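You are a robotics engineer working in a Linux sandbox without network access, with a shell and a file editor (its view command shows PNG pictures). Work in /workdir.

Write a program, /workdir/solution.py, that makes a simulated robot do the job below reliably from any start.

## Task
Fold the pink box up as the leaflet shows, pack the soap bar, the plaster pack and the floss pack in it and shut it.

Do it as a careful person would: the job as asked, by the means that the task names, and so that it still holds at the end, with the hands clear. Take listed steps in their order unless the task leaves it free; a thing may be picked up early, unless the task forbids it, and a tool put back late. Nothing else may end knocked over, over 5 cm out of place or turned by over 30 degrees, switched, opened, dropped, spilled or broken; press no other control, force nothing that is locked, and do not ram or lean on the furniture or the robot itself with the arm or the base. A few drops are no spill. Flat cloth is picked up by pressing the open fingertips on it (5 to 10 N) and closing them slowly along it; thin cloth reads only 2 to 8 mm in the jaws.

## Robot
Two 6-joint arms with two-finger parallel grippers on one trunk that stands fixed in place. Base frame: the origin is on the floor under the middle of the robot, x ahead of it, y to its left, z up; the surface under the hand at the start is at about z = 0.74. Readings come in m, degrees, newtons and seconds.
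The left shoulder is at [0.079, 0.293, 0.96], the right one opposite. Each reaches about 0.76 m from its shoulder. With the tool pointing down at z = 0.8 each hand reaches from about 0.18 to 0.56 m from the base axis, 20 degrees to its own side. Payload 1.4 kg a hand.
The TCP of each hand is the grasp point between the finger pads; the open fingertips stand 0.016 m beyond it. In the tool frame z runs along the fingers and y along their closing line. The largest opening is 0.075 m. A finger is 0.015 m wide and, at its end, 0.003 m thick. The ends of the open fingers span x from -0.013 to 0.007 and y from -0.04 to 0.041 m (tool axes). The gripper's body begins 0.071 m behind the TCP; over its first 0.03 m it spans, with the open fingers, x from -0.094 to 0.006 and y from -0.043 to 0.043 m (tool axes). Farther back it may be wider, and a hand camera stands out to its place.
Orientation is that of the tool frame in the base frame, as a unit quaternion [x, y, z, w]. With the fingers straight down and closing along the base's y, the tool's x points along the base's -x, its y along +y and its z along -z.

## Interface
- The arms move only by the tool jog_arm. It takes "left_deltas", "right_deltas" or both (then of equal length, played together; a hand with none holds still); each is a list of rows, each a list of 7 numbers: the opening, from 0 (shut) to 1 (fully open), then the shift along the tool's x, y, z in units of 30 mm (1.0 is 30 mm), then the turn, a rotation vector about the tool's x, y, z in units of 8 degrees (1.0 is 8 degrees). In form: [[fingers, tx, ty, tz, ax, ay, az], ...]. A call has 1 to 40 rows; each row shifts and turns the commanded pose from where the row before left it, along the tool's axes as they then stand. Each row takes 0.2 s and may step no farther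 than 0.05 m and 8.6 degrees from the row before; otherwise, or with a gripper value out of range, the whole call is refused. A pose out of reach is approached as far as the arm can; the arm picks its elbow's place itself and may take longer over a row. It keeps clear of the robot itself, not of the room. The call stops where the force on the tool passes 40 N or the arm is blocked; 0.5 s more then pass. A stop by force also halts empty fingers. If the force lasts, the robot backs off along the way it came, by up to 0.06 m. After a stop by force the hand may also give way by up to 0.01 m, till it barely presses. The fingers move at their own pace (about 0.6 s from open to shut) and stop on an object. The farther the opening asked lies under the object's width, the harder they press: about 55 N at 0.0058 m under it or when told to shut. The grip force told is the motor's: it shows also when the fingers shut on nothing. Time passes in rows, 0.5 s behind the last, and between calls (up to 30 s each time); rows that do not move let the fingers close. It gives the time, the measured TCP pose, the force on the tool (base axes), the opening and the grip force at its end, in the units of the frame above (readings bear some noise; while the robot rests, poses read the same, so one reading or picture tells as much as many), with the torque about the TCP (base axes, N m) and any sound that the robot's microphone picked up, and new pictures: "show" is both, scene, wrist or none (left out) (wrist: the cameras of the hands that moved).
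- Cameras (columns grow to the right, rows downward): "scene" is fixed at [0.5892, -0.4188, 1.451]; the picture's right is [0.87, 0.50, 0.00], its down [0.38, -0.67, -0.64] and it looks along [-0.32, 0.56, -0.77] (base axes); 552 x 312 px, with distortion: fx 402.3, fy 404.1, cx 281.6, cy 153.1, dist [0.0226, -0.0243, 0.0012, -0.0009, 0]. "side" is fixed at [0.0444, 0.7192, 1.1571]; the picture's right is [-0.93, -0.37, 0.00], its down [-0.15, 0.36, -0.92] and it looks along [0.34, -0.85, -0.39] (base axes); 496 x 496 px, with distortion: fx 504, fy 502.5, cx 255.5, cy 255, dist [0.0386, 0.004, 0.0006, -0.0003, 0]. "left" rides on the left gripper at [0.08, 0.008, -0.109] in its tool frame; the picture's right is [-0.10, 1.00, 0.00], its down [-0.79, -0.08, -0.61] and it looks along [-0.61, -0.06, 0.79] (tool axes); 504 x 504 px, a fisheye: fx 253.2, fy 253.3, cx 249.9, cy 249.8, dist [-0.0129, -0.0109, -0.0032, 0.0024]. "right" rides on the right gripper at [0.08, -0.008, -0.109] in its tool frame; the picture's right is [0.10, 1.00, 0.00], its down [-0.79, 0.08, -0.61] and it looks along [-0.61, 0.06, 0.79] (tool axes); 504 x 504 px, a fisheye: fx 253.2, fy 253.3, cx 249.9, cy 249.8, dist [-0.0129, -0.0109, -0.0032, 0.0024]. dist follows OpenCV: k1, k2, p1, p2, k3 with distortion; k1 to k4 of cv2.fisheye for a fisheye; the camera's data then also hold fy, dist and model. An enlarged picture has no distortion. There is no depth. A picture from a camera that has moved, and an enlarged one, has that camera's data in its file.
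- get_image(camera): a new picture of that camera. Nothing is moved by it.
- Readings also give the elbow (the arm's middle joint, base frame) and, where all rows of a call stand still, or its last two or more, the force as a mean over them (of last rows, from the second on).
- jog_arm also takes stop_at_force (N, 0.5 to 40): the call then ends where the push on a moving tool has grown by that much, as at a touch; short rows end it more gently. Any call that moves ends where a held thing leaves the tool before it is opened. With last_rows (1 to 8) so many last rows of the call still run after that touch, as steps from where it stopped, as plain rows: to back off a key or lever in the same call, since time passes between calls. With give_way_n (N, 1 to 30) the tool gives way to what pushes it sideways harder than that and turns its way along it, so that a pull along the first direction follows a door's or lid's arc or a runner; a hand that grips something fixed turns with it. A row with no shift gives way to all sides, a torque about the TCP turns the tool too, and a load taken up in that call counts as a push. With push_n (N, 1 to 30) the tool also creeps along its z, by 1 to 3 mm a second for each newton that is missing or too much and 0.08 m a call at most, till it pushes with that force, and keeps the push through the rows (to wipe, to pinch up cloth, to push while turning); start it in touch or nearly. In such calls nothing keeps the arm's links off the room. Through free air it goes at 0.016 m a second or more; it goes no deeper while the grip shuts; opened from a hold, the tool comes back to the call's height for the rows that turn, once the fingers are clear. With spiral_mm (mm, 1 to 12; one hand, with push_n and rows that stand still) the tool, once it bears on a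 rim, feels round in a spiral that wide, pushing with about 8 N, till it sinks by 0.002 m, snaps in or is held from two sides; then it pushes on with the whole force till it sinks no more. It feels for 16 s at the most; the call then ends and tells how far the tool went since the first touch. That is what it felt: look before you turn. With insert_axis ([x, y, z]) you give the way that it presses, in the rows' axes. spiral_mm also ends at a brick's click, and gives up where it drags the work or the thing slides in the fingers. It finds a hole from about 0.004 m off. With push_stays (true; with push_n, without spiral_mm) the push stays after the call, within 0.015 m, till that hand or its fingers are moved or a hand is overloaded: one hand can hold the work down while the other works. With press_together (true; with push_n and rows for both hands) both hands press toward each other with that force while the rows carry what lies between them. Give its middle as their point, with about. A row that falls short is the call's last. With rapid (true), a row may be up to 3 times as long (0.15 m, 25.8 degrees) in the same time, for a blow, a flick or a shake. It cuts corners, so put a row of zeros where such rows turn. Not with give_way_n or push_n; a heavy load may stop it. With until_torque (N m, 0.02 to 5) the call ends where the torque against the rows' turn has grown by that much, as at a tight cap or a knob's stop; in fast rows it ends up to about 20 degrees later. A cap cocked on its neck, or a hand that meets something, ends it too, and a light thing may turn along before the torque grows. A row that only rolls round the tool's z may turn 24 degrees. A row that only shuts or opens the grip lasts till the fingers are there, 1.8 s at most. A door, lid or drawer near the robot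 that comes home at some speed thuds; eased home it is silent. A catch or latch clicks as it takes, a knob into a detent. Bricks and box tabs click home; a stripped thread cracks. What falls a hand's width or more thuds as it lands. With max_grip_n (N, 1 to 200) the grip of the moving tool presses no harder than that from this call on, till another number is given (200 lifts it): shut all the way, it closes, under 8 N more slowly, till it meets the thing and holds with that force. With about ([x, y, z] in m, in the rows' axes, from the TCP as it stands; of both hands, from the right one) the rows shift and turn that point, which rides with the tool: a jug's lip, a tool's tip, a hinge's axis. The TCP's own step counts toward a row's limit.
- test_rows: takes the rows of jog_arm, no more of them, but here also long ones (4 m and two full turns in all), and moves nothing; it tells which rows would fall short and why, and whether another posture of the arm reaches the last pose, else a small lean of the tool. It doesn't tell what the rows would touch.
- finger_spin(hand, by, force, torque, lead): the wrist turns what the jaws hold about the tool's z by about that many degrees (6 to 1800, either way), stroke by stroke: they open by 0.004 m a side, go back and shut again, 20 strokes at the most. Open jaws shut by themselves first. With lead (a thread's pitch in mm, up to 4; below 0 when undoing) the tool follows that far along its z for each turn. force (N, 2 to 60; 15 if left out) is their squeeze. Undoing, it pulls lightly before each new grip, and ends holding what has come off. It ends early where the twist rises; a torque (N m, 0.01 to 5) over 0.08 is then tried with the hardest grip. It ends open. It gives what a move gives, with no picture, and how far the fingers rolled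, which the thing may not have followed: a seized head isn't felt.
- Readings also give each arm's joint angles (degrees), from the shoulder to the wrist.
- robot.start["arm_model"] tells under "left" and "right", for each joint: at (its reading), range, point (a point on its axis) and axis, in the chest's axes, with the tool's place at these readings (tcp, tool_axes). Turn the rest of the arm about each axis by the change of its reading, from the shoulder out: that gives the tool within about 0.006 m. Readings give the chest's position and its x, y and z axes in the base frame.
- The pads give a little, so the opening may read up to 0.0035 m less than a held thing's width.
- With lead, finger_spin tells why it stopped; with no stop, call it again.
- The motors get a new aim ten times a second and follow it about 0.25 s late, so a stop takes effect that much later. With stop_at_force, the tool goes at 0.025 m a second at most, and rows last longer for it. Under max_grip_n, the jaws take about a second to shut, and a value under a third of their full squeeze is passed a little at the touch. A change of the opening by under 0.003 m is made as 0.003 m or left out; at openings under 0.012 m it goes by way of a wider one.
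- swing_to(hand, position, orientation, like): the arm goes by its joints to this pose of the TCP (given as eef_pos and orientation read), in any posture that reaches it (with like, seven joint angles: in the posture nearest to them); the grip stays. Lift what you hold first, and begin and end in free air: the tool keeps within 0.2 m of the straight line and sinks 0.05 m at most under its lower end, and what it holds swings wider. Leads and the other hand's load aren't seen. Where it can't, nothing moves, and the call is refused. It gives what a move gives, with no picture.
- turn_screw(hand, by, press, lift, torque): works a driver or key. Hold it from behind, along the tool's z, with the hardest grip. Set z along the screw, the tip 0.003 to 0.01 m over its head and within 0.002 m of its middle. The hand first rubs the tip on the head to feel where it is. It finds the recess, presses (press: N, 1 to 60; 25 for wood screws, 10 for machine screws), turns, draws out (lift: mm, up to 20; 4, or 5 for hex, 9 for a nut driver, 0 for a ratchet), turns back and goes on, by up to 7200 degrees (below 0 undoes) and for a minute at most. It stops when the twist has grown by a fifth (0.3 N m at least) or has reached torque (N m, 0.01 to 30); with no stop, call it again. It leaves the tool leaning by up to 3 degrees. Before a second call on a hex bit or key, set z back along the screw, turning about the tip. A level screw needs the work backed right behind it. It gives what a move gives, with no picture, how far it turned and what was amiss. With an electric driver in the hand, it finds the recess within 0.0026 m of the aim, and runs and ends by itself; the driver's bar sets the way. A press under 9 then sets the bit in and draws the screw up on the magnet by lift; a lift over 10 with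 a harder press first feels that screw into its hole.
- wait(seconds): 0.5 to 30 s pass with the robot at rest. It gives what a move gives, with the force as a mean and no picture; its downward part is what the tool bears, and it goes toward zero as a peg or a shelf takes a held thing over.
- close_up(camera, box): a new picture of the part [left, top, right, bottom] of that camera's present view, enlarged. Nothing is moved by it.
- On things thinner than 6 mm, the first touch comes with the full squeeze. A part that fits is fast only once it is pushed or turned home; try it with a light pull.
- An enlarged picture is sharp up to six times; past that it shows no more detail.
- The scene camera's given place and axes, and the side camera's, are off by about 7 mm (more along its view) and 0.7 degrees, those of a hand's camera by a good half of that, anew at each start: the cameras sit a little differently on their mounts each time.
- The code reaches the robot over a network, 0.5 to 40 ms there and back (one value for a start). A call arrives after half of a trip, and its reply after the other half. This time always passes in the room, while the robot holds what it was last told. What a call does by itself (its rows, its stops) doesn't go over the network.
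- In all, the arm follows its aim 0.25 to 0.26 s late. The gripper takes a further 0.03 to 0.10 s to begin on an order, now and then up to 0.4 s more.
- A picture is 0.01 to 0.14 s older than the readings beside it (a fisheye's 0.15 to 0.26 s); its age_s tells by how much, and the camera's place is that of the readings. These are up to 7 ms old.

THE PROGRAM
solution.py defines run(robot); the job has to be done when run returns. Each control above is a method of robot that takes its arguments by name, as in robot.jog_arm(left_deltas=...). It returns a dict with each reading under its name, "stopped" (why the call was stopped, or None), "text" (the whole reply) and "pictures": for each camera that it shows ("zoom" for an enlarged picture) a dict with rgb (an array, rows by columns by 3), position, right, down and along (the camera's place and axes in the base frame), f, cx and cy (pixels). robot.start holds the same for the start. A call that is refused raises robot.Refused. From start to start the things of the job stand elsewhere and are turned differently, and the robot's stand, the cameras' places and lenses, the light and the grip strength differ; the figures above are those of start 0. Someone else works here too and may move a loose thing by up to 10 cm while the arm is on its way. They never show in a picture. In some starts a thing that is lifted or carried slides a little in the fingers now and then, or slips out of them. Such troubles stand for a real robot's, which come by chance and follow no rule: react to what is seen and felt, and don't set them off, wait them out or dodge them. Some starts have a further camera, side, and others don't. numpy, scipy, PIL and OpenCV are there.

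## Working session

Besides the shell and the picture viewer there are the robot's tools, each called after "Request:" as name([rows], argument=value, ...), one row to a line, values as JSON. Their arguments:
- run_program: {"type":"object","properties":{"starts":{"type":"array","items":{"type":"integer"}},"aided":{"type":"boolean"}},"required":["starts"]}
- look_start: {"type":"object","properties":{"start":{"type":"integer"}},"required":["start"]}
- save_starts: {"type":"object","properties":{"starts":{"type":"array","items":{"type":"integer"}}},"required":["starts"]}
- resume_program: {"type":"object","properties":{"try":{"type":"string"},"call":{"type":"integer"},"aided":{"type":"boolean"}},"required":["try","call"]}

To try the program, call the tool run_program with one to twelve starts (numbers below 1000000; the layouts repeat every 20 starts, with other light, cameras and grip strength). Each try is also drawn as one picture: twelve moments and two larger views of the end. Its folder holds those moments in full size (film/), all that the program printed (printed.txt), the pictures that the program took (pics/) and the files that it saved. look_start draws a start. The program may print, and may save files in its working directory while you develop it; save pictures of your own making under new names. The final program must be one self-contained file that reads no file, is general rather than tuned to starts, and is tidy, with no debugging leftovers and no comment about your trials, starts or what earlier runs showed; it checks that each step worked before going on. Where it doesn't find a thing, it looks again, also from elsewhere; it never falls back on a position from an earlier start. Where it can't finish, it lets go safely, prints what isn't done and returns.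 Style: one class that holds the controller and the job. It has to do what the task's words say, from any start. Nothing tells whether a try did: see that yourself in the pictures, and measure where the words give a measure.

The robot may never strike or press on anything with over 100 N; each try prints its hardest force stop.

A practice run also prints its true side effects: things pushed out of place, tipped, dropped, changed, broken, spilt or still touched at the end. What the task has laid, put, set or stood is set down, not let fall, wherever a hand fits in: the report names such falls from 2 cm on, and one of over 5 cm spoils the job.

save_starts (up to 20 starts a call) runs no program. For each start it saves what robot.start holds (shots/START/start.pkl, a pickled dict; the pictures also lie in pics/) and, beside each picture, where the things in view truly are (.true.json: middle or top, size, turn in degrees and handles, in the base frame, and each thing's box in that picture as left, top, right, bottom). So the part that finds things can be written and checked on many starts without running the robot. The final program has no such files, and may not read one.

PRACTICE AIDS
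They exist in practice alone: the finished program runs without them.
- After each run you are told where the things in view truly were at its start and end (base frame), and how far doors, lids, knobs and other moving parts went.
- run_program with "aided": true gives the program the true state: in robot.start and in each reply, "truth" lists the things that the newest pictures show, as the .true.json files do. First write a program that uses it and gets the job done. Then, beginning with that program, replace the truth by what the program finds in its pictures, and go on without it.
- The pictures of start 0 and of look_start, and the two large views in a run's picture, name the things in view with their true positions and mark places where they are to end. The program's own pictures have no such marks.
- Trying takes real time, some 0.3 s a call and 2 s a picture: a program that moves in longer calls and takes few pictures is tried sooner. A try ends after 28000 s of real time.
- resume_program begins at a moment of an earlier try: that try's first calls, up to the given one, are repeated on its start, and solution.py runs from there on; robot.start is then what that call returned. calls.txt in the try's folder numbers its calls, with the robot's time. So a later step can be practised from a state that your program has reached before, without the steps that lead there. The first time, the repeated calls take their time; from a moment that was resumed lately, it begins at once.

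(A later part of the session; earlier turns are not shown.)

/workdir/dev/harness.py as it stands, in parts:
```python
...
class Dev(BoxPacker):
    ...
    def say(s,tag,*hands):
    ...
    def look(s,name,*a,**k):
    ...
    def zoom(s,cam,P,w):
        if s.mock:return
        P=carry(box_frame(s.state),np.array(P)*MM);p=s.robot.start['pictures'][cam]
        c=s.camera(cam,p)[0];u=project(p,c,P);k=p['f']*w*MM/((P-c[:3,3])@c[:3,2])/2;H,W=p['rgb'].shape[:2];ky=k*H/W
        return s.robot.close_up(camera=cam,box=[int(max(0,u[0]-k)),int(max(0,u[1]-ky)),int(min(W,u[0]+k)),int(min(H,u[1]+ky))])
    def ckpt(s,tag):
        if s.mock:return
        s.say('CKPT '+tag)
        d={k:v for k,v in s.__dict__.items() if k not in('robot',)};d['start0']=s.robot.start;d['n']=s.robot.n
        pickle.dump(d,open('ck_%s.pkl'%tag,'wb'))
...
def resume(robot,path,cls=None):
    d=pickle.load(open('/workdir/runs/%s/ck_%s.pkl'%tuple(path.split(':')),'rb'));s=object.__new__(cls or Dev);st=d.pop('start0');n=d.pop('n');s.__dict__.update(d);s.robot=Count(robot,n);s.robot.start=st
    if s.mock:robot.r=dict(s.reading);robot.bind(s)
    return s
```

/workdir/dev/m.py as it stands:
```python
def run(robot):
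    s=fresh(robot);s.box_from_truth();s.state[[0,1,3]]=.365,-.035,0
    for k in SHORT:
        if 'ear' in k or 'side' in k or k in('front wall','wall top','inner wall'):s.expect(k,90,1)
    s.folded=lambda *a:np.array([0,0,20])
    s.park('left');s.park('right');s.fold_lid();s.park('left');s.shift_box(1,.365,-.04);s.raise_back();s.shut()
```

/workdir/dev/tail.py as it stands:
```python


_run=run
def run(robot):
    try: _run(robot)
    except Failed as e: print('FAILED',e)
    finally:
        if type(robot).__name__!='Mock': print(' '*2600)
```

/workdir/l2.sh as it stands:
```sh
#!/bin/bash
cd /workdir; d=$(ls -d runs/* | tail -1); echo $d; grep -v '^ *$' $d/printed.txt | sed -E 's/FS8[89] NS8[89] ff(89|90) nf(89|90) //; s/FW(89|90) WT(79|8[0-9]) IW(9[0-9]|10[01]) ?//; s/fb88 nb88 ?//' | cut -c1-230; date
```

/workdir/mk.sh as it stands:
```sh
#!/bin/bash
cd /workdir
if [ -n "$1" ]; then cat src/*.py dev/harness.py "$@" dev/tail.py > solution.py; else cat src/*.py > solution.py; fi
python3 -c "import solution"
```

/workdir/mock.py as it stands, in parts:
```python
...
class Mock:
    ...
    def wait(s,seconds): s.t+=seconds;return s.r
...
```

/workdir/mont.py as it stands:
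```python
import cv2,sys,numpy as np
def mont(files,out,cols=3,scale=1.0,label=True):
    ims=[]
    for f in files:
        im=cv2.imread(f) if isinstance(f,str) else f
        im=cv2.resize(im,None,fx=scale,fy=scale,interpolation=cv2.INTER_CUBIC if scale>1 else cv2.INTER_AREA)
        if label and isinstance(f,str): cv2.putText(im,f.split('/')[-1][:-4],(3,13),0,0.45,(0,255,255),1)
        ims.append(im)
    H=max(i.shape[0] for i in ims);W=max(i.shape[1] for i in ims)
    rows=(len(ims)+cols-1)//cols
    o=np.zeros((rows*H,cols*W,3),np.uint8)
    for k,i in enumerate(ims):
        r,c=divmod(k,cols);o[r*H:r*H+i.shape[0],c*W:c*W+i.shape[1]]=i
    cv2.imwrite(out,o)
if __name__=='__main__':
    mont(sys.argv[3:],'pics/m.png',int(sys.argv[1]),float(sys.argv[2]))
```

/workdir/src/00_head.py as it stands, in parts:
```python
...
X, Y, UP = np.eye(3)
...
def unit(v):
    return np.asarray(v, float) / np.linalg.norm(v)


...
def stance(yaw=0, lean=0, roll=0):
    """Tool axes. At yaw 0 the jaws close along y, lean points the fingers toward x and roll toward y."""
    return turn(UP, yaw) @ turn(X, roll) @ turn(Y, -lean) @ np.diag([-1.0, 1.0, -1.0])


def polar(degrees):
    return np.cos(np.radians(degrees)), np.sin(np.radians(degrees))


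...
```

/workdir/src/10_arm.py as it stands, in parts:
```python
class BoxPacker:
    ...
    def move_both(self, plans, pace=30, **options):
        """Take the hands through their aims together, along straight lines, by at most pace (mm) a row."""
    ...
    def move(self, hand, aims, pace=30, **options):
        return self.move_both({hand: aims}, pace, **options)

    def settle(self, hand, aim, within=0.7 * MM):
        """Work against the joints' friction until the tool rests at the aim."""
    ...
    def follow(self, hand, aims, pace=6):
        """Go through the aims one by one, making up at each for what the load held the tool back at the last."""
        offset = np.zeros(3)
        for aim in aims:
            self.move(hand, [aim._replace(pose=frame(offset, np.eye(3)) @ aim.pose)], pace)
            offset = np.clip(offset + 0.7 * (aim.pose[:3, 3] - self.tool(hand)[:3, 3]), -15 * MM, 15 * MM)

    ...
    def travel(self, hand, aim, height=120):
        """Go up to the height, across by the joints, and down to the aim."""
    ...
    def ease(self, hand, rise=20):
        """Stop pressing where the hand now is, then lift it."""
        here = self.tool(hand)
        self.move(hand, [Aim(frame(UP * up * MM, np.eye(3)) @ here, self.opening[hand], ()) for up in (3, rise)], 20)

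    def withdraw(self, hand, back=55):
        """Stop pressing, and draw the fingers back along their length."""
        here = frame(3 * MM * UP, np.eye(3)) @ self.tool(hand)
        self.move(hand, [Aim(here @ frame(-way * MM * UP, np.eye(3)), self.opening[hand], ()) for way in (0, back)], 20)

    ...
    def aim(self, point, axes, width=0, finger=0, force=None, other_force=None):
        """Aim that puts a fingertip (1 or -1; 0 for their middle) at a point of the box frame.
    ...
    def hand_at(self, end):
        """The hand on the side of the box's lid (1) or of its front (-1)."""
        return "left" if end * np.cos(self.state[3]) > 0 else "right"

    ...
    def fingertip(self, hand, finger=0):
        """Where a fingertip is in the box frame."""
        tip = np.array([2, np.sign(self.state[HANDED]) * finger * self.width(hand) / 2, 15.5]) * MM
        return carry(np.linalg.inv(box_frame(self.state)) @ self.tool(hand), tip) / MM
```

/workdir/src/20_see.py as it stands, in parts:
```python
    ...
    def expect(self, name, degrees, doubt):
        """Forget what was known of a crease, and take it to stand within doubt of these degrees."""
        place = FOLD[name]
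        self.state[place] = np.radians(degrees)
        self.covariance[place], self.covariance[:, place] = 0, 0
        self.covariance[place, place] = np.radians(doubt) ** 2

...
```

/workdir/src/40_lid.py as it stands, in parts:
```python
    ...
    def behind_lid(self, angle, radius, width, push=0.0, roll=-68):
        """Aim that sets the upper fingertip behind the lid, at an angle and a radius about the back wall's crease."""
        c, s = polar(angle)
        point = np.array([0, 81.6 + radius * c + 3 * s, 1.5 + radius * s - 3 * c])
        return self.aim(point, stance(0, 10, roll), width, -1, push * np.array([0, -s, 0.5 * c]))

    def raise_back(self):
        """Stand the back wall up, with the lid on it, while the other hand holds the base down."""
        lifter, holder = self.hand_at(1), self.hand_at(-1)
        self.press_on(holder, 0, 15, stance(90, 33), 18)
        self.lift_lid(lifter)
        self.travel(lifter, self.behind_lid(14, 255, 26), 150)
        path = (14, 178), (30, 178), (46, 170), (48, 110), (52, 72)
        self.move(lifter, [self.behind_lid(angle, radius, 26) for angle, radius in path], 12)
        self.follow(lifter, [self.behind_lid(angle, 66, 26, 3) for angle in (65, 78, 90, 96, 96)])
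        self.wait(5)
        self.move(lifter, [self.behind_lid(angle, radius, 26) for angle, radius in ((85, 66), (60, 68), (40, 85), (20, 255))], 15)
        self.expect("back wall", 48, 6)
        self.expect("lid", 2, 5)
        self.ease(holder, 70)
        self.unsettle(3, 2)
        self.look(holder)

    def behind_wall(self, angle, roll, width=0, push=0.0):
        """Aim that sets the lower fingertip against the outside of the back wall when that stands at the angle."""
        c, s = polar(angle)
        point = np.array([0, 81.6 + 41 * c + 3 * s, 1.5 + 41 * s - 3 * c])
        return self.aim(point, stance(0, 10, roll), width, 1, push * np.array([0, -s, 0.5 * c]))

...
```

```bash
cd /workdir
python3 - <<'E'
p='src/40_lid.py';s=open(p).read()
s=s.replace("(65, 78, 90, 96, 96)","(65, 78, 88, 92)").replace('self.expect("back wall", 48, 6)','self.expect("back wall", 43, 6)')
new='''    def over_lid(self, lid, push=0.0, width=60):
        """Aim that backs the back wall with one fingertip and holds the lid that far above level with the other."""
        c, s = polar(lid)
        lower = np.array([0, 84.6, 44])
        roll = lid + np.degrees(np.arcsin((3 + 6.5 * c - 3 * s) / width))
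        return self.aim(lower, stance(0, 10, -roll), width, 1, -push * Y, 2.3 * np.array([0, -s, -c]))

    def on_flap(self, lid, flap, clear=0.0):
        """A point outside the flap, and the way into it there, with the lid that far above level."""
        c, s = polar(flap - lid)
        inward = np.array([0, s, -c])
        hinge = np.array([0, 81.6, 50.5]) + 152.9 * np.array([0, -1, 1]) * np.r_[0, polar(lid)]
        return hinge + 27 * np.array([0, -c, -s]) - (2.5 + clear) * inward, inward

    def lower_lid(self, closer, tucker):
        """Bring the lid over with its wings inside the sides, while the other hand backs the front wall."""
        cradle = stance(0, 10, 52)

        def backing(down, ahead):
            return self.aim((0, -78, 53), cradle, 11, 1, ahead * Y - down * UP)

        self.travel(tucker, self.aim((0, -90, 66), cradle, 11, 1))
        self.settle(tucker, self.aim((0, -81, 58), cradle, 11, 1))
        self.move(tucker, [backing(2, 0), backing(9, 2)], 8)
        self.travel(closer, self.behind_lid(20, 255, 26), 190)
        self.move(closer, [self.behind_lid(angle, radius, 26) for angle, radius in ((30, 150), (40, 90), (50, 70))], 15)
        self.follow(closer, [self.behind_lid(angle, 66, 26, 2.5) for angle in (65, 78, 90)])
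        self.follow(closer, [self.over_lid(lid, 2, width) for lid, width in ((64, 40), (60, 60), (52, 60), (45, 60), (38, 60), (31, 60), (24, 60))])
        self.move(closer, [self.over_lid(24, 0.5)], 6)
        self.withdraw(tucker, 45)

    def tuck_flap(self, closer, tucker):
        """Fold the flap in past square while the lid comes down, so that it enters behind the inner wall."""
        tuck = stance(0, 10, 55)
        self.move(tucker, [self.aim((0, -118, 105), tuck)])
        point, inward = self.on_flap(24, 60, 8)
        self.move(tucker, [self.aim(point, tuck)])
        self.settle(tucker, self.aim(point, tuck))
        for lid, flap, push in ((24, 68, 1), (23, 80, 3), (22, 92, 4.5), (21, 103, 6), (17, 104, 6), (13, 103, 6)):
            point, inward = self.on_flap(lid, flap)
            self.move_both({tucker: [self.aim(point, tuck, force=push * unit(inward + Y))], closer: [self.over_lid(lid, push + 0.5)]}, 5)
        self.move_both({tucker: [self.aim(point + (0, -12, 4), tuck)], closer: [self.over_lid(11, 1)]}, 5)

    def press_home(self, closer, tucker):
        top = stance(0, 10, 30)
        self.move(tucker, [self.aim((0, -100, 100), top), self.aim((0, -50, 95), top)])
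        self.move_both({tucker: [self.aim((0, -55, 70), top, force=-2 * UP), self.aim((0, -58, 52), top, force=-8 * UP)],
                        closer: [self.over_lid(7, 1), self.over_lid(1, 1)]}, 6)
        self.wait(5)
        self.ease(closer, 60)
        self.ease(tucker, 50)

    def shut(self):
        closer, tucker = self.hand_at(1), self.hand_at(-1)
        self.lower_lid(closer, tucker)
        self.tuck_flap(closer, tucker)
        self.press_home(closer, tucker)
'''
open(p,'w').write(s[:s.index('    def behind_wall')]+new)
E
./mk.sh dev/m.py && python3 mock.py 9 | grep -v "wing\|flap\|lid /"; cat > dev/a2.py <<'E'
def run(robot):
    s=resume(robot,'046_start9:back');s.verbose=2;s.finger=1
    s.lower_lid('left','right');s.ckpt('low');s.zoom('scene',(0,0,60),330);s.look('right')
    s.tuck_flap('left','right');s.ckpt('tucked');s.zoom('scene',(0,0,60),330)
    s.press_home('left','right');s.wait(5);s.say('end');s.wait(20);s.say('end');s.zoom('scene',(0,0,60),330)
E
./mk.sh dev/a2.py
```

```text
start 9
  near: t=77 overfold: hands / rightbody 21
  near: t=72 press_on: hands / rightbody 29
  near: t=93 withdraw: hands / rightbody 30
  mock time 254
```

Request:
resume_program(try="046_start9", call=417, aided=true)

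```text
start 9: the program ran to its end; ended at 792 s after 56 calls; force stops 0; side effects: postbox lid is still touched; picture: runs/047_start9/film.png
truly, at the start (base frame, m): pink box middle [0.413, -0.05, 0.741], turned 0.0 degrees; soap bar middle [0.602, 0.194, 0.75], turned -98.0 degrees; pink box inside top [0.413, -0.048, 0.743], turned 0.0 degrees; plaster pack middle [0.596, 0.064, 0.749], turned -96.0 degrees; floss pack middle [0.607, -0.034, 0.749], turned -93.0 degrees; pink box left lid wing middle [0.312, 0.16, 0.741], turned to 0.0 degrees (shut 90.0, open 0.0); pink box left side middle [0.302, -0.05, 0.741], turned to 0.0 degrees (shut 90.0, open 0.0); pink box lid middle [0.413, 0.157, 0.741], turned to 0.0 degrees (shut 90.0, open 0.0); pink box left front ear middle [0.302, -0.158, 0.741], turned to -0.0 degrees (shut 90.0, open 0.0); pink box lid flap middle [0.412, 0.254, 0.741], turned to 0.0 degrees (shut 90.0, open 0.0); pink box front wall middle [0.413, -0.156, 0.741], turned to -0.0 degrees (shut 90.0, open 0.0); pink box back wall middle [0.413, 0.056, 0.741], turned to -0.0 degrees (shut 90.0, open 0.0); pink box left back ear middle [0.302, 0.056, 0.741], turned to 0.0 degrees (shut 90.0, open 0.0); pink box wall top middle [0.413, -0.184, 0.741], turned to -0.0 degrees (shut 90.0, open 0.0); pink box inner wall middle [0.413, -0.212, 0.741], turned to 0.0 degrees (shut 90.0, open 0.0); pink box right lid wing middle [0.513, 0.161, 0.741], turned to 0.0 degrees (shut 90.0, open 0.0)
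truly, at the end (base frame, m): pink box middle [0.369, -0.079, 0.741], turned -5.0 degrees; soap bar middle [0.602, 0.194, 0.75], turned -98.0 degrees; pink box inside top [0.369, -0.077, 0.743], turned -5.0 degrees; plaster pack middle [0.596, 0.064, 0.749], turned -96.0 degrees; floss pack middle [0.607, -0.034, 0.749], turned -93.0 degrees; pink box lid middle [0.373, -0.029, 0.852], turned to 49.5 degrees (shut 90.0, open 0.0); pink box wall top middle [0.361, -0.157, 0.791], turned to 78.9 degrees (shut 90.0, open 0.0); pink box inner wall middle [0.362, -0.153, 0.768], turned to 100.1 degrees (shut 90.0, open 0.0); pink box front wall middle [0.361, -0.16, 0.766], turned to 89.5 degrees (shut 90.0, open 0.0); pink box left front ear middle [0.304, -0.151, 0.766], turned to 89.6 degrees (shut 90.0, open 0.0); pink box lid flap middle [0.367, -0.092, 0.91], turned to 69.3 degrees (shut 90.0, open 0.0); pink box left lid wing middle [0.291, -0.038, 0.844], turned to 91.9 degrees (shut 90.0, open 0.0); pink box right lid wing middle [0.453, -0.054, 0.844], turned to 91.9 degrees (shut 90.0, open 0.0); pink box back wall middle [0.377, 0.009, 0.765], turned to 75.3 degrees (shut 90.0, open 0.0); pink box left side middle [0.282, -0.07, 0.766], turned to 89.6 degrees (shut 90.0, open 0.0); pink box left back ear middle [0.317, 0.005, 0.766], turned to 89.2 degrees (shut 90.0, open 0.0)
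truly, parts that move: pink box left lid wing turns from 90 (shut) to 0 (open) degrees: 0 at the start, 0 to 157 on the way, 91.9 at the end; pink box left side turns from 90 (shut) to 0 (open) degrees: 0 at the start, 0 to 89.6 on the way, 89.6 at the end; pink box lid turns from 90 (shut) to 0 (open) degrees: 0 at the start, -0.3 to 65.9 on the way, 49.5 at the end; pink box left front ear turns from 90 (shut) to 0 (open) degrees: -0 at the start, -0 to 90.8 on the way, 89.6 at the end; pink box lid flap turns from 90 (shut) to 0 (open) degrees: 0 at the start, 0 to 120.1 on the way, 69.3 at the end; pink box front wall turns from 90 (shut) to 0 (open) degrees: -0 at the start, -0 to 90.5 on the way, 89.5 at the end; pink box back wall turns from 90 (shut) to 0 (open) degrees: -0 at the start, -0.1 to 90.9 on the way, 75.3 at the end; pink box left back ear turns from 90 (shut) to 0 (open) degrees: 0 at the start, 0 to 99 on the way, 89.2 at the end
```

```bash
cd /workdir && ./l2.sh | cut -c1-190; ls runs/047_start9/pics; python3 mont.py 2 1 runs/047_start9/pics/*zoom*.png runs/047_start9/pics/*right.png
```

```text
runs/047_start9
706.7 #418 lower_lid: R[ -1.6   9.1 103.2] w0.0 g38 F[2 0 0] box(366 -47 -1.0 t0) FS92 NS89 ff90 nf90 fb96 nb93 BW42 fw94 nw92 FL60
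707.9 #419 lower_lid: R[ -5.9 -13.3  98.5] w11.0 g0 F[-1 -1  0] box(366 -47 -1.0 t0) FS92 NS89 ff90 nf90 fb96 nb93 BW42 fw94 nw92 FL60
709.0 #420 lower_lid: R[ -4.6 -33.4  96.7] w11.0 g0 F[ 1  0 -1] box(366 -47 -1.0 t0) FS92 NS89 ff90 nf90 fb96 nb93 BW42 fw94 nw92 FL60
710.1 #421 lower_lid: R[ -4.4 -52.6  98.1] w11.0 g0 F[-2  0  1] box(366 -47 -1.0 t0) FS92 NS89 ff90 nf90 fb96 nb93 BW42 fw94 nw92 FL60
711.2 #422 lower_lid: R[ -2.7 -70.8 104.4] w11.0 g0 F[1 0 0] box(366 -47 -1.0 t0) FS92 NS89 ff90 nf90 fb96 nb93 BW42 fw94 nw92 FL60
712.5 #423 lower_lid: R[ -0.4 -89.7 112.2] w11.0 g0 F[1 1 0] box(366 -47 -1.0 t0) FS92 NS89 ff90 nf90 fb96 nb93 BW42 fw94 nw92 FL60
713.4 #424 lower_lid: R[ -0.4 -89.5  66.1] w11.0 g0 F[0 0 1] box(366 -47 -1.0 t0) FS92 NS89 ff90 nf90 fb96 nb93 BW42 fw94 nw92 FL60
714.1 #425 lower_lid: R[  1.  -84.9  61. ] w11.0 g0 F[0 0 0] box(366 -47 -1.0 t0) FS92 NS89 ff90 nf90 fb96 nb93 BW42 fw94 nw92 FL60
714.8 #426 lower_lid: R[  0.3 -80.8  58.6] w11.0 g0 F[0 0 0] box(366 -47 -1.0 t0) FS92 NS89 ff90 nf90 fb96 nb93 BW42 fw94 nw92 FL60
715.8 #427 lower_lid: R[ -1.9 -79.7  50.7] w11.3 g1 F[-1 -1  4] box(366 -46 -1.0 t0) FS92 NS89 ff90 nf90 fb96 nb93 BW42 fw94 nw92 FL60
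717.1 #428 lower_lid: R[ -1.9 -80.3  48.7] w11.5 g3 F[ 1 -4  9] box(366 -46 -1.0 t0) FS92 NS89 ff90 nf90 fb96 nb93 BW42 fw94 nw92 FL60
718.2 #429 lower_lid: L[  4.3 327.5 171. ] w27.4 g0 F[ 1  1 -1] box(366 -46 -1.0 t0) FS92 NS89 ff90 nf90 fb96 nb93 BW42 fw94 nw92 FL60
719.0 #430 lower_lid: L[  1.7 330.7 172.7] w27.4 g0 F[1 1 0] box(366 -46 -1.0 t0) FS92 NS89 ff90 nf90 fb96 nb93 BW42 fw94 nw92 FL60
720.1 #431 lower_lid: L[  1.9 332.3  64.7] w27.4 g0 F[-1 -1  1] box(366 -46 -1.0 t0) FS92 NS89 ff90 nf90 fb96 nb93 BW42 fw94 nw92 FL60
722.3 #432 lower_lid: L[ -0.3 223.   48.6] w27.4 g0 F[0 0 0] box(366 -46 -1.0 t0) FS92 NS89 ff90 nf90 fb96 nb93 BW42 fw94 nw92 FL60
723.9 #433 lower_lid: L[  0.7 162.8  34.4] w27.4 g0 F[0 0 1] box(366 -46 -1.0 t0) FS92 NS89 ff90 nf90 fb96 nb93 BW42 fw94 nw92 FL60
724.8 #434 lower_lid: L[  0.3 139.6  29.5] w27.4 g0 F[0 0 0] box(366 -46 -1.0 t0) FS92 NS89 ff90 nf90 fb96 nb93 BW51 fw94 nw92 FL60
726.1 #435 lower_lid: L[  0.6 120.   36.1] w27.4 g0 F[0 1 0] box(366 -46 -1.0 t0) FS92 NS89 ff90 nf90 fb96 nb93 BW68 fw94 nw92 FL60
727.4 #436 lower_lid: L[ -0.9 108.8  40.1] w27.4 g0 F[-1  0 -2] box(366 -46 -1.0 t0) FS92 NS89 ff90 nf90 fb96 nb93 BW78 fw94 nw92 FL60
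728.6 #437 lower_lid: L[-0.1 94.3 43.1] w27.4 g0 F[0 2 0] box(366 -46 -1.0 t0) FS92 NS89 ff90 nf91 fb96 nb93 BW91 LID2 fw94 nw92 FL60
729.7 #438 lower_lid: L[ 0.4 84.4 46. ] w40.3 g0 F[0 5 1] box(366 -46 -1.0 t0) FS92 NS89 ff90 nf91 fb97 nb97 BW91 LID24 fw94 nw92 FL60
730.7 #439 lower_lid: L[-0.  86.4 40.6] w59.6 g0 F[ 1  4 -1] box(367 -45 -1.0 t5) FS92 NS89 ff90 nf91 fb98 nb98 BW91 LID31 fw94 nw92 FL60
731.6 #440 lower_lid: L[-0.3 84.7 42. ] w59.8 g0 F[0 3 0] box(367 -45 -1.0 t5) FS92 NS89 ff90 nf91 fb99 nb99 BW91 LID44 fw94 nw92 FL60
732.3 #441 lower_lid: L[-0.4 82.7 44.8] w59.8 g0 F[0 2 0] box(367 -45 -1.0 t5) FS92 NS89 ff90 nf91 fb99 nb99 BW91 LID51 fw94 nw92 FL60
733.1 #442 lower_lid: L[-0.1 83.1 44.2] w59.8 g0 F[2 2 0] box(367 -45 -1.0 t3) FS92 NS89 ff90 nf90 fb99 nb99 BW91 LID56 fw94 nw92 FL60
733.9 #443 lower_lid: L[-0.4 84.4 44. ] w59.8 g0 F[0 3 0] box(367 -45 -1.0 t1) FS92 NS89 ff90 nf90 fb99 nb99 BW91 LID61 fw94 nw92 FL60
734.7 #444 lower_lid: L[-0.7 84.6 45.7] w59.8 g0 F[0 3 1] box(367 -45 -1.0 t1) FS92 NS89 ff90 nf90 fb99 nb99 BW91 LID66 fw94 nw92 FL60
735.6 #445 lower_lid: L[-0.9 85.4 44.1] w59.8 g1 F[1 1 2] box(367 -45 -1.0 t0) FS92 NS89 ff90 nf90 fb99 nb99 BW91 LID66 fw94 nw92 FL60
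736.6 #446 withdraw: R[ -1.3 -79.3  50.4] w10.8 g0 F[-1 -1  1] box(367 -45 -1.0 t0) FS92 NS89 ff90 nf90 fb99 nb99 BW91 LID66 fw94 nw92 FL60
737.7 #447 withdraw: R[ -11.2 -112.5   76.1] w11.0 g0 F[ 0  0 -1] box(367 -45 -1.0 t0) FS92 NS89 ff90 nf90 fb99 nb99 BW91 LID66 fw94 nw92 FL60
737.7 #447 CKPT low: box(367 -45 -1.0 t0) FS92 NS89 ff90 nf90 fb99 nb99 BW91 LID66 fw94 nw92 FL60
   look #449 right run: err[-1.2  3.4  0. ] 1.2 fb-3 nb-6 BW-49 LID-66 hand[-1.2  0.7 -0.3]
738.9 #450 tuck_flap: R[  -0.4 -116.3  101. ] w0.0 g42 F[2 0 0] box(367 -45 -1.0 t0) FS92 NS89 ff90 nf90 fb99 nb99 BW91 LID66 fw94 nw92 FL60
739.8 #451 tuck_flap: R[  1.4 -85.6 104.2] w0.0 g42 F[2 0 0] box(367 -45 -1.0 t0) FS92 NS89 ff90 nf90 fb99 nb98 BW91 LID66 fw94 nw92 FL60
740.5 #452 tuck_flap: R[ -0.9 -85.9 105.5] w0.0 g42 F[ 1  0 -1] box(367 -45 -1.0 t0) FS92 NS89 ff90 nf90 fb99 nb98 BW91 LID66 fw94 nw92 FL60
741.3 #453 tuck_flap: R[ -0.8 -85.7 105.5] w0.0 g42 F[1 0 0] box(367 -45 -1.0 t0) FS92 NS89 ff90 nf90 fb99 nb98 BW91 LID66 fw94 nw92 FL60
742.0 #454 tuck_flap: R[ -0.6 -85.9 105.5] w0.0 g42 F[0 0 0] box(367 -45 -1.0 t0) FS92 NS89 ff90 nf90 fb99 nb98 BW91 LID66 fw94 nw92 FL60
743.1 #455 tuck_flap: R[  0.4 -78.1  97.2] w0.0 g42 F[-1 -1  2] L[-0.7 81.2 45.5] w59.8 g0 F[-1 -1  1] box(366 -50 -1.0 t0) FS92 NS89 ff90 nf90 fb96 nb96 BW91 LID64 fw94 nw92 FL70
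744.3 #456 tuck_flap: R[ -0.1 -73.4  90.6] w0.0 g42 F[-1 -2  2] L[-0.1 77.8 45.5] w59.8 g0 F[0 3 1] box(366 -52 -1.0 t0) FS92 NS89 ff90 nf90 fb96 nb93 BW91 LID65 fw94 nw92 FL87
745.2 #457 tuck_flap: R[ -0.9 -68.1  86.3] w0.0 g41 F[ 0 -4  1] L[ 0.3 73.7 46.4] w59.8 g1 F[0 5 0] box(366 -56 -1.0 t0) FS92 NS89 ff90 nf90 fb96 nb93 BW91 LID65 fw94 nw92 FL108
746.3 #458 tuck_flap: R[ -3.6 -59.4  84. ] w0.0 g41 F[ 0 -1  0] L[ 2.3 58.8 54.3] w59.8 g0 F[1 2 2] box(366 -75 -2.0 t0) FS92 NS89 ff90 nf90 fb96 nb93 BW89 LID56 fw94 nw92 FL120
747.3 #459 tuck_flap: R[ -4.7 -57.6  74.9] w0.0 g41 F[-2 -1  0] L[ 6.4 50.  59.5] w59.8 g0 F[-1  1  2] box(367 -93 -4.0 t0) FS92 NS89 ff90 nf90 fb96 nb93 BW84 LID54 fw94 nw92 FL101
748.4 #460 tuck_flap: R[ -4.4 -57.9  65.5] w0.0 g41 F[ 1 -2  1] L[ 6.3 48.5 60.3] w59.8 g0 F[-2  3  3] box(368 -94 -4.0 t0) FS92 NS89 ff90 nf90 fb96 nb93 BW86 LID55 fw94 nw92 FL103
750.5 #461 tuck_flap: R[ -1.1 -79.   61.2] w0.0 g41 F[1 0 0] L[ 6.7 64.8 54.3] w59.8 g0 F[0 1 4] box(368 -94 -4.0 t0) FS92 NS89 ff90 nf90 fb96 nb89 BW82 LID62 fw93 nw92 FL65
750.5 #461 CKPT tucked: box(368 -94 -4.0 t0) FS92 NS89 ff90 nf90 fb96 nb89 BW82 LID62 fw93 nw92 FL65
752.0 #463 press_home: R[  -0.5 -106.1   95.1] w0.0 g41 F[-1 -2 -2] box(368 -94 -4.0 t0) FS92 NS89 ff90 nf90 fb96 nb89 BW82 LID61 fw93 nw92 FL29
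752.9 #464 press_home: R[  1.4 -67.3  84.5] w0.0 g42 F[ 0 -4 -1] box(367 -94 -4.0 t0) FS92 NS89 ff90 nf90 fb96 nb88 BW77 LID53 fw93 nw92 FL96
756.0 #465 press_home: R[-10.5 -79.6  31.2] w0.0 g42 F[ 0 -3  2] L[ 5.6 68.6 63.1] w59.8 g0 F[-1  2 10] box(367 -94 -4.0 t0) FS92 NS90 ff90 nf90 fb96 nb95 BW82 LID61 fw93 nw94 FL120
762.5 #467 press_home: L[ 6.2 68.1 65. ] w59.8 g0 F[1 0 2] box(367 -93 -4.0 t0) FS92 NS90 ff90 nf90 fb95 nb89 BW82 LID62 fw93 nw93 FL119
763.6 #468 press_home: L[  5.5  69.1 118.7] w59.8 g0 F[ 0  0 -1] box(369 -77 -5.0 t0) FS92 NS90 ff90 nf90 fb95 nb89 BW81 LID61 fw92 nw92 FL90
764.3 #469 press_home: R[-11.7 -80.8  31.8] w0.0 g42 F[ 0 -1  0] box(369 -77 -5.0 t0) FS92 NS90 ff90 nf90 fb95 nb89 BW81 LID60 fw92 nw92 FL88
765.5 #470 press_home: R[-11.7 -81.2  77.4] w0.0 g42 F[ 0  0 -1] box(369 -77 -5.0 t0) FS92 NS90 ff90 nf90 fb95 nb89 BW75 LID50 fw92 nw92 FL69
771.0 #471 end: box(369 -77 -5.0 t0) FS92 NS90 ff90 nf90 fb95 nb89 BW75 LID50 fw92 nw92 FL69
791.5 #472 end: box(369 -79 -5.0 t0) FS92 NS90 ff90 nf90 fb95 nb89 BW75 LID50 fw92 nw92 FL69
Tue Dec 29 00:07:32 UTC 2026
469_right.json
469_right.png
501_zoom.json
501_zoom.png
502_right.json
502_right.png
515_zoom.json
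515_zoom.png
527_zoom.json
527_zoom.png
```

View /workdir/pics/m.png

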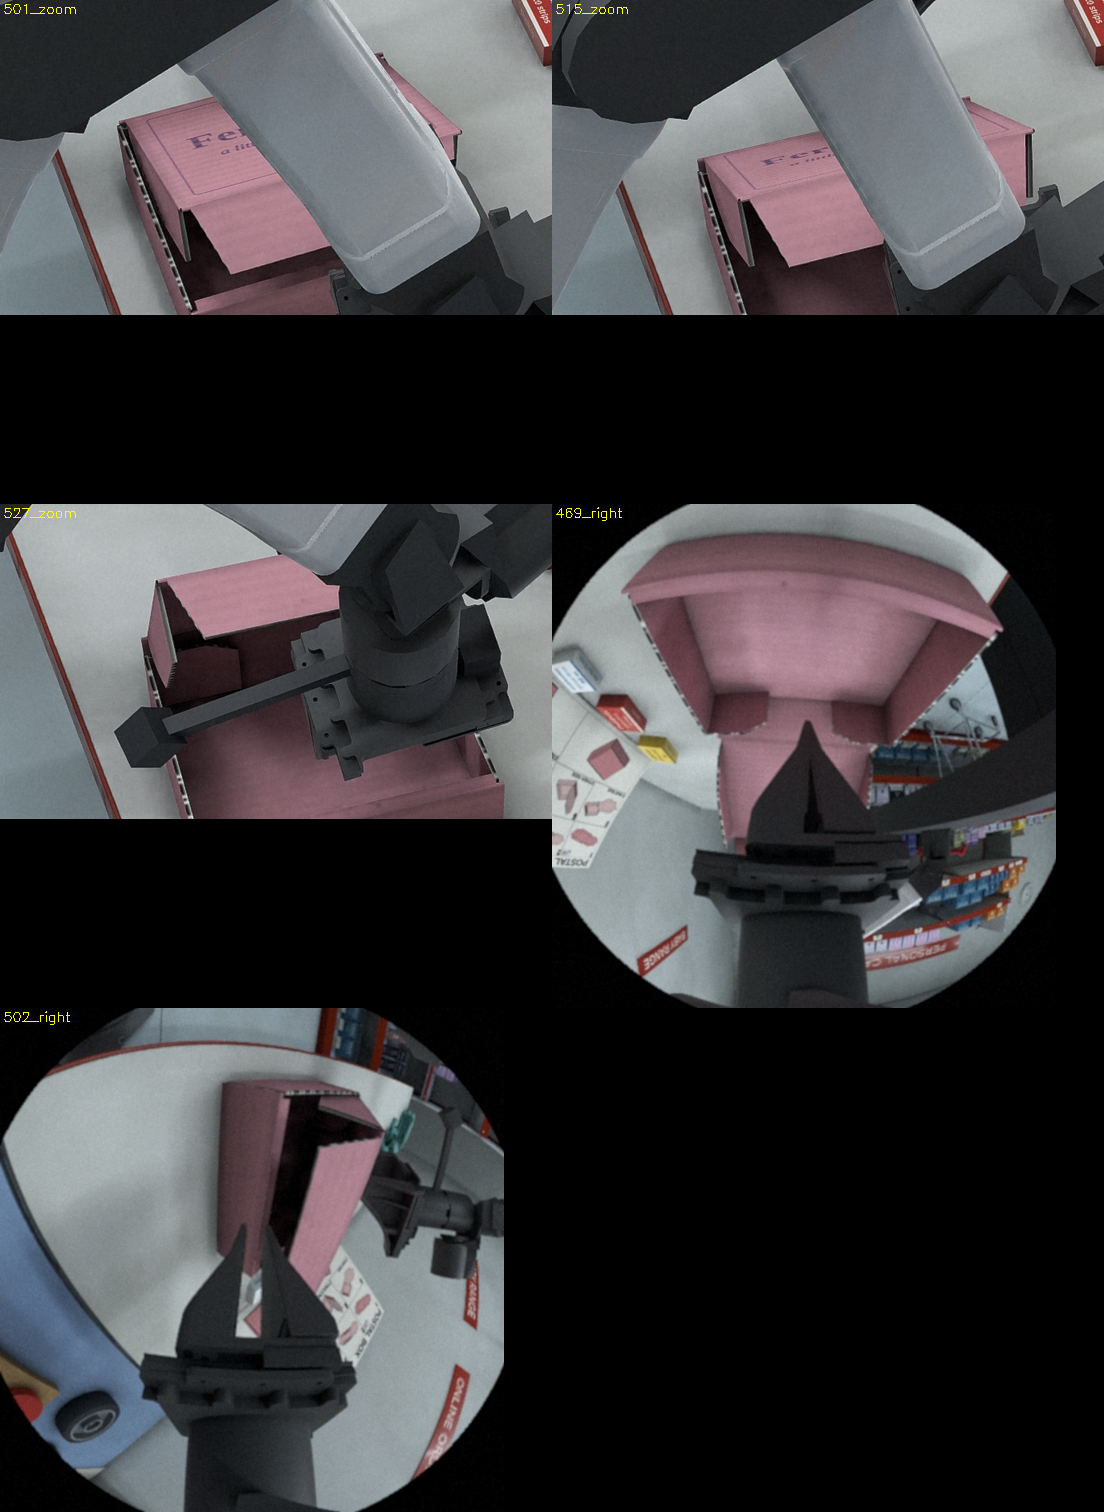

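```bash
cd /workdir && python3 - <<'E'
p='src/40_lid.py';s=open(p).read()
a=s.index('        for lid, flap, push in ((24, 68');b=s.index('    def press_home')
s=s[:a]+'''        backed, offset = self.fingertip(closer, 1)[1], np.zeros(3)
        for lid, flap, push in ((24, 68, 1), (23, 80, 2), (22, 92, 3), (21, 103, 3.5), (21, 104, 3.5), (17, 104, 3.5), (13, 103, 3.5)):
            point, inward = self.on_flap(lid, flap)
            self.move_both({tucker: [self.aim(point + offset, tuck, force=push * unit(inward + Y))], closer: [self.over_lid(lid, 0.4 * push)]}, 5)
            point[1] += self.fingertip(closer, 1)[1] - backed
            offset = np.clip(offset + 0.7 * (point - self.fingertip(tucker)), -15, 15)
        self.move_both({tucker: [self.aim(point + (0, -14, 4), tuck)], closer: [self.over_lid(10, 0)]}, 5)

'''+s[b:]
s=s.replace("self.over_lid(lid, 2, width)","self.over_lid(lid, 1, width)").replace("self.over_lid(7, 1), self.over_lid(1, 1)","self.over_lid(6), self.over_lid(1)")
open(p,'w').write(s)
E
cat > dev/a2.py <<'E'
def run(robot):
    s=resume(robot,'047_start9:low');s.verbose=2;s.finger=1
    s.tuck_flap('left','right');s.ckpt('tucked');s.look('right')
    s.press_home('left','right');s.wait(5);s.say('end');s.wait(20);s.say('end');s.look('right')
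E
./mk.sh dev/a2.py
```

```text
(no output)
```

Request:
resume_program(try="047_start9", call=447, aided=true)

```text
start 9: the program ran to its end; ended at 792 s after 25 calls; force stops 0; side effects: postbox lid is still touched; picture: runs/048_start9/film.png
truly, at the start (base frame, m): pink box middle [0.413, -0.05, 0.741], turned 0.0 degrees; soap bar middle [0.602, 0.194, 0.75], turned -98.0 degrees; pink box inside top [0.413, -0.048, 0.743], turned 0.0 degrees; plaster pack middle [0.596, 0.064, 0.749], turned -96.0 degrees; floss pack middle [0.607, -0.034, 0.749], turned -93.0 degrees; pink box left lid wing middle [0.312, 0.16, 0.741], turned to 0.0 degrees (shut 90.0, open 0.0); pink box left side middle [0.302, -0.05, 0.741], turned to 0.0 degrees (shut 90.0, open 0.0); pink box lid middle [0.413, 0.157, 0.741], turned to 0.0 degrees (shut 90.0, open 0.0); pink box left front ear middle [0.302, -0.158, 0.741], turned to -0.0 degrees (shut 90.0, open 0.0); pink box lid flap middle [0.412, 0.254, 0.741], turned to 0.0 degrees (shut 90.0, open 0.0); pink box front wall middle [0.413, -0.156, 0.741], turned to -0.0 degrees (shut 90.0, open 0.0); pink box back wall middle [0.413, 0.056, 0.741], turned to -0.0 degrees (shut 90.0, open 0.0); pink box left back ear middle [0.302, 0.056, 0.741], turned to 0.0 degrees (shut 90.0, open 0.0); pink box wall top middle [0.413, -0.184, 0.741], turned to -0.0 degrees (shut 90.0, open 0.0); pink box inner wall middle [0.413, -0.212, 0.741], turned to 0.0 degrees (shut 90.0, open 0.0); pink box right lid wing middle [0.513, 0.161, 0.741], turned to 0.0 degrees (shut 90.0, open 0.0)
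truly, at the end (base frame, m): pink box middle [0.363, -0.04, 0.766], turned -3.0 degrees; soap bar middle [0.602, 0.194, 0.75], turned -98.0 degrees; pink box inside top [0.363, -0.039, 0.768], turned -3.0 degrees; plaster pack middle [0.596, 0.064, 0.749], turned -96.0 degrees; floss pack middle [0.607, -0.034, 0.749], turned -93.0 degrees; pink box lid flap middle [0.365, -0.127, 0.864], turned to 61.7 degrees (shut 90.0, open 0.0); pink box lid middle [0.369, -0.04, 0.856], turned to 66.1 degrees (shut 90.0, open 0.0); pink box back wall middle [0.37, 0.036, 0.809], turned to 83.5 degrees (shut 90.0, open 0.0); pink box left back ear middle [0.311, 0.034, 0.813], turned to 89.0 degrees (shut 90.0, open 0.0); pink box wall top middle [0.36, -0.128, 0.796], turned to 79.1 degrees (shut 90.0, open 0.0); pink box left lid wing middle [0.286, -0.044, 0.844], turned to 90.8 degrees (shut 90.0, open 0.0); pink box inner wall middle [0.359, -0.119, 0.774], turned to 99.9 degrees (shut 90.0, open 0.0); pink box front wall middle [0.358, -0.125, 0.771], turned to 89.5 degrees (shut 90.0, open 0.0); pink box left side middle [0.278, -0.041, 0.796], turned to 88.7 degrees (shut 90.0, open 0.0); pink box left front ear middle [0.301, -0.119, 0.776], turned to 89.6 degrees (shut 90.0, open 0.0); pink box right side middle [0.45, -0.051, 0.784], turned to 91.5 degrees (shut 90.0, open 0.0)
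truly, parts that move: pink box left lid wing turns from 90 (shut) to 0 (open) degrees: 0 at the start, 0 to 91.9 on the way, 90.8 at the end; pink box left side turns from 90 (shut) to 0 (open) degrees: 0 at the start, 0 to 88.7 on the way, 88.7 at the end; pink box lid turns from 90 (shut) to 0 (open) degrees: 0 at the start, -0.2 to 79 on the way, 66.1 at the end; pink box left front ear turns from 90 (shut) to 0 (open) degrees: -0 at the start, -0 to 89.6 on the way, 89.6 at the end; pink box lid flap turns from 90 (shut) to 0 (open) degrees: 0 at the start, 0 to 95.1 on the way, 61.7 at the end; pink box front wall turns from 90 (shut) to 0 (open) degrees: -0 at the start, -0 to 90.5 on the way, 89.5 at the end; pink box back wall turns from 90 (shut) to 0 (open) degrees: -0 at the start, -0 to 90.9 on the way, 83.5 at the end; pink box left back ear turns from 90 (shut) to 0 (open) degrees: 0 at the start, 0 to 99 on the way, 89 at the end
```

```bash
cd /workdir && sed -i 's/; s\/fb88 nb88 ?\/\//; s\/fb88 nb88 ?\/\/; s\/FS(8[89]|9[0-2]) NS(8[89]|9[0-2]) ff(89|9[01]) nf(89|9[01]) \/\//' l2.sh; ./l2.sh | cut -c1-190
```

```text
runs/048_start9
738.6 #448 tuck_flap: R[  -1.3 -116.6  100.8] w0.0 g42 F[0 0 0] box(367 -45 -1.0 t0) fb99 nb98 BW91 LID66 fw94 nw92 FL60
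739.6 #449 tuck_flap: R[  0.8 -85.5 103.6] w0.0 g42 F[0 0 0] box(367 -45 -1.0 t0) fb99 nb98 BW91 LID66 fw94 nw92 FL60
740.3 #450 tuck_flap: R[ -0.1 -85.8 106.3] w0.0 g42 F[1 0 0] box(367 -45 -1.0 t0) fb98 nb98 BW91 LID66 fw94 nw92 FL60
741.0 #451 tuck_flap: R[ -0.1 -85.7 106.4] w0.0 g42 F[0 0 0] box(367 -45 -1.0 t0) fb98 nb98 BW91 LID66 fw94 nw92 FL60
741.7 #452 tuck_flap: R[  0.1 -86.  106.1] w0.0 g41 F[0 0 0] box(367 -45 -1.0 t0) fb98 nb98 BW91 LID66 fw94 nw92 FL60
742.9 #453 tuck_flap: R[ -0.9 -77.6  97.1] w0.0 g41 F[0 0 1] L[-0.8 85.  43.7] w59.8 g0 F[1 0 2] box(367 -45 -1.0 t0) fb98 nb98 BW91 LID66 fw94 nw92 FL60
743.8 #454 tuck_flap: R[ -1.  -74.7  90.2] w0.0 g41 F[ 0 -2  0] L[-0.7 84.6 43.2] w59.8 g0 F[-1  2  2] box(367 -46 -1.0 t0) fb97 nb97 BW91 LID68 fw94 nw92 FL70
744.7 #455 tuck_flap: R[ -0.6 -71.7  83.9] w0.0 g41 F[ 0 -3  1] L[-0.7 84.5 43.3] w59.8 g0 F[-1  3  1] box(367 -46 -1.0 t0) fb96 nb95 BW91 LID69 fw94 nw92 FL80
745.7 #456 tuck_flap: R[  0.6 -67.2  80.9] w0.0 g41 F[ 0 -3  1] L[-0.6 84.9 43.2] w59.8 g0 F[-1  3  2] box(367 -46 -1.0 t0) fb96 nb93 BW90 LID72 fw94 nw92 FL89
746.4 #457 tuck_flap: R[  0.6 -67.1  78.9] w0.0 g42 F[ 0 -3  1] L[-0.6 84.9 43.1] w59.8 g0 F[-1  3  2] box(367 -46 -1.0 t0) fb96 nb93 BW90 LID72 fw94 nw92 FL91
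747.5 #458 tuck_flap: R[ -0.2 -67.8  69.9] w0.0 g42 F[ 0 -4  2] L[-0.6 85.8 43.9] w59.6 g0 F[0 5 3] box(367 -46 -1.0 t0) fb96 nb93 BW89 LID75 fw94 nw92 FL91
748.7 #459 tuck_flap: R[ -0.9 -69.7  58.2] w0.0 g42 F[-1 -2  2] L[-0.7 85.6 45.9] w59.6 g0 F[0 3 4] box(367 -46 -1.0 t0) fb96 nb93 BW91 LID74 fw94 nw92 FL95
750.2 #460 tuck_flap: R[ -1.8 -82.   61.2] w0.0 g42 F[ 0 -1 -1] L[ 0.1 83.9 47.8] w59.8 g0 F[-1  3  4] box(367 -49 -1.0 t0) fb96 nb93 BW91 LID74 fw94 nw92 FL95
750.2 #460 CKPT tucked: box(367 -49 -1.0 t0) fb96 nb93 BW91 LID74 fw94 nw92 FL95
   look #461 right run: err[-0.9  7.   0. ] 1.2 BW-49 LID-74 FL-34 hand[-2.3  1.3  0.5]
751.7 #462 press_home: R[  -0.5 -100.8   99.2] w0.0 g42 F[-1  0  0] box(367 -49 -1.0 t0) fb96 nb93 BW91 LID74 fw94 nw92 FL95
752.6 #463 press_home: R[ -1.3 -50.4  95.6] w0.0 g41 F[-2  0  0] box(367 -49 -1.0 t0) fb96 nb93 BW91 LID74 fw94 nw92 FL95
755.8 #464 press_home: R[  5.4 -39.4  84.7] w0.0 g42 F[-4 -3 22] L[-0.4 89.9 56.3] w59.6 g0 F[-2  4 10] box(367 -49 -1.0 t0) fb89 nb89 BW86 LID79 fw94 nw92 FL89
762.2 #466 press_home: L[ 0.5 90.1 58.3] w59.8 g0 F[0 1 0] box(367 -49 -1.0 t0) fb89 nb89 BW86 LID79 fw94 nw91 FL89
763.3 #467 press_home: L[ -0.6  89.6 112.1] w59.8 g0 F[ 2 -1 -1] box(367 -49 -1.0 t0) fb89 nb89 BW86 LID79 fw94 nw91 FL89
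764.6 #468 press_home: R[  6.6 -35.6  89.3] w0.0 g42 F[ 0 -1 -1] box(367 -48 -1.0 t1) fb89 nb89 BW86 LID79 fw94 nw91 FL89
765.9 #469 press_home: R[  6.  -38.7 132.5] w0.0 g42 F[ 2  0 -2] box(362 -41 -3.0 t13) fb89 nb89 BW84 LID66 fw94 nw91 FL62
771.4 #470 end: box(362 -41 -3.0 t14) fb89 nb89 BW84 LID66 fw94 nw91 FL62
791.9 #471 end: box(363 -40 -3.0 t14) fb89 nb89 BW84 LID66 fw94 nw91 FL62
   look #472 right run: err[ 3.2 -2.6  0. ] 3.0 fb+7 nb+4 BW+10 LID+4 FL+33 hand[-0.6  1.5  0.8]
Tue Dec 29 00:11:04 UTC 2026
```

```bash
cd /workdir && python3 - <<'E'
p='src/40_lid.py';s=open(p).read()
s=s.replace("hinge + 27 * np","hinge + 30 * np").replace("tuck = stance(0, 10, 55)","tuck = stance(0, 10, 35)")
s=s.replace("((24, 68, 1), (23, 80, 2), (22, 92, 3), (21, 103, 3.5), (21, 104, 3.5), (17, 104, 3.5), (13, 103, 3.5))","((24, 70, 1), (23, 84, 2), (22, 98, 3), (21, 110, 3.5), (17, 109, 3.5), (13.5, 106, 3.5))")
s=s.replace("point, inward = self.on_flap(lid, flap)\n","point, inward = self.on_flap(lid, flap, -0.8 * push)\n")
s=s.replace("        self.move(tucker, [self.aim(point, tuck)])\n        self.settle(tucker, self.aim(point, tuck))\n","        self.move(tucker, [self.aim(point, tuck)])\n")
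s=s.replace("point + (0, -14, 4), tuck)], closer: [self.over_lid(10, 0)]","point + (0, -14, 2), tuck)], closer: [self.over_lid(9, 0)]")
open(p,'w').write(s)
E
./mk.sh dev/a2.py
```

```text
(no output)
```

Request:
resume_program(try="047_start9", call=447, aided=true)

```text
start 9: the program ran to its end; ended at 788 s after 21 calls; force stops 0; side effects: none; picture: runs/049_start9/film.png
truly, at the start (base frame, m): pink box middle [0.413, -0.05, 0.741], turned 0.0 degrees; soap bar middle [0.602, 0.194, 0.75], turned -98.0 degrees; pink box inside top [0.413, -0.048, 0.743], turned 0.0 degrees; plaster pack middle [0.596, 0.064, 0.749], turned -96.0 degrees; floss pack middle [0.607, -0.034, 0.749], turned -93.0 degrees; pink box left lid wing middle [0.312, 0.16, 0.741], turned to 0.0 degrees (shut 90.0, open 0.0); pink box left side middle [0.302, -0.05, 0.741], turned to 0.0 degrees (shut 90.0, open 0.0); pink box lid middle [0.413, 0.157, 0.741], turned to 0.0 degrees (shut 90.0, open 0.0); pink box left front ear middle [0.302, -0.158, 0.741], turned to -0.0 degrees (shut 90.0, open 0.0); pink box lid flap middle [0.412, 0.254, 0.741], turned to 0.0 degrees (shut 90.0, open 0.0); pink box front wall middle [0.413, -0.156, 0.741], turned to -0.0 degrees (shut 90.0, open 0.0); pink box back wall middle [0.413, 0.056, 0.741], turned to -0.0 degrees (shut 90.0, open 0.0); pink box left back ear middle [0.302, 0.056, 0.741], turned to 0.0 degrees (shut 90.0, open 0.0); pink box wall top middle [0.413, -0.184, 0.741], turned to -0.0 degrees (shut 90.0, open 0.0); pink box inner wall middle [0.413, -0.212, 0.741], turned to 0.0 degrees (shut 90.0, open 0.0); pink box right lid wing middle [0.513, 0.161, 0.741], turned to 0.0 degrees (shut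 90.0, open 0.0)
truly, at the end (base frame, m): pink box middle [0.366, -0.048, 0.741], turned -1.0 degrees; soap bar middle [0.602, 0.194, 0.75], turned -98.0 degrees; plaster pack middle [0.596, 0.064, 0.749], turned -96.0 degrees; floss pack middle [0.607, -0.034, 0.749], turned -93.0 degrees; pink box wall top middle [0.364, -0.126, 0.791], turned to 78.9 degrees (shut 90.0, open 0.0); pink box inner wall middle [0.364, -0.122, 0.768], turned to 100.2 degrees (shut 90.0, open 0.0); pink box front wall middle [0.364, -0.13, 0.766], turned to 89.5 degrees (shut 90.0, open 0.0); pink box lid middle [0.366, -0.041, 0.787], turned to 94.6 degrees (shut 90.0, open 0.0); pink box back wall middle [0.368, 0.035, 0.766], turned to 87.9 degrees (shut 90.0, open 0.0); pink box left front ear middle [0.307, -0.125, 0.766], turned to 89.6 degrees (shut 90.0, open 0.0); pink box left back ear middle [0.309, 0.031, 0.766], turned to 92.0 degrees (shut 90.0, open 0.0); pink box left lid wing middle [0.285, -0.041, 0.768], turned to 91.9 degrees (shut 90.0, open 0.0); pink box left side middle [0.279, -0.046, 0.766], turned to 89.7 degrees (shut 90.0, open 0.0); pink box right side middle [0.452, -0.05, 0.766], turned to 91.5 degrees (shut 90.0, open 0.0); thread guard middle [0.337, -0.387, 0.762], turned 0.0 degrees; thread guard middle [0.423, -0.387, 0.756], turned 0.0 degrees
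truly, parts that move: pink box left lid wing turns from 90 (shut) to 0 (open) degrees: 0 at the start, 0 to 91.9 on the way, 91.9 at the end; pink box left side turns from 90 (shut) to 0 (open) degrees: 0 at the start, 0 to 89.7 on the way, 89.7 at the end; pink box lid turns from 90 (shut) to 0 (open) degrees: 0 at the start, 0 to 94.6 on the way, 94.6 at the end; pink box left front ear turns from 90 (shut) to 0 (open) degrees: -0 at the start, -0 to 89.6 on the way, 89.6 at the end; pink box lid flap turns from 90 (shut) to 0 (open) degrees: 0 at the start, 0 to 101.8 on the way, 85.2 at the end; pink box front wall turns from 90 (shut) to 0 (open) degrees: -0 at the start, -0 to 89.6 on the way, 89.5 at the end; pink box back wall turns from 90 (shut) to 0 (open) degrees: -0 at the start, -0 to 90.8 on the way, 87.9 at the end; pink box left back ear turns from 90 (shut) to 0 (open) degrees: 0 at the start, 0 to 98.6 on the way, 92 at the end
```

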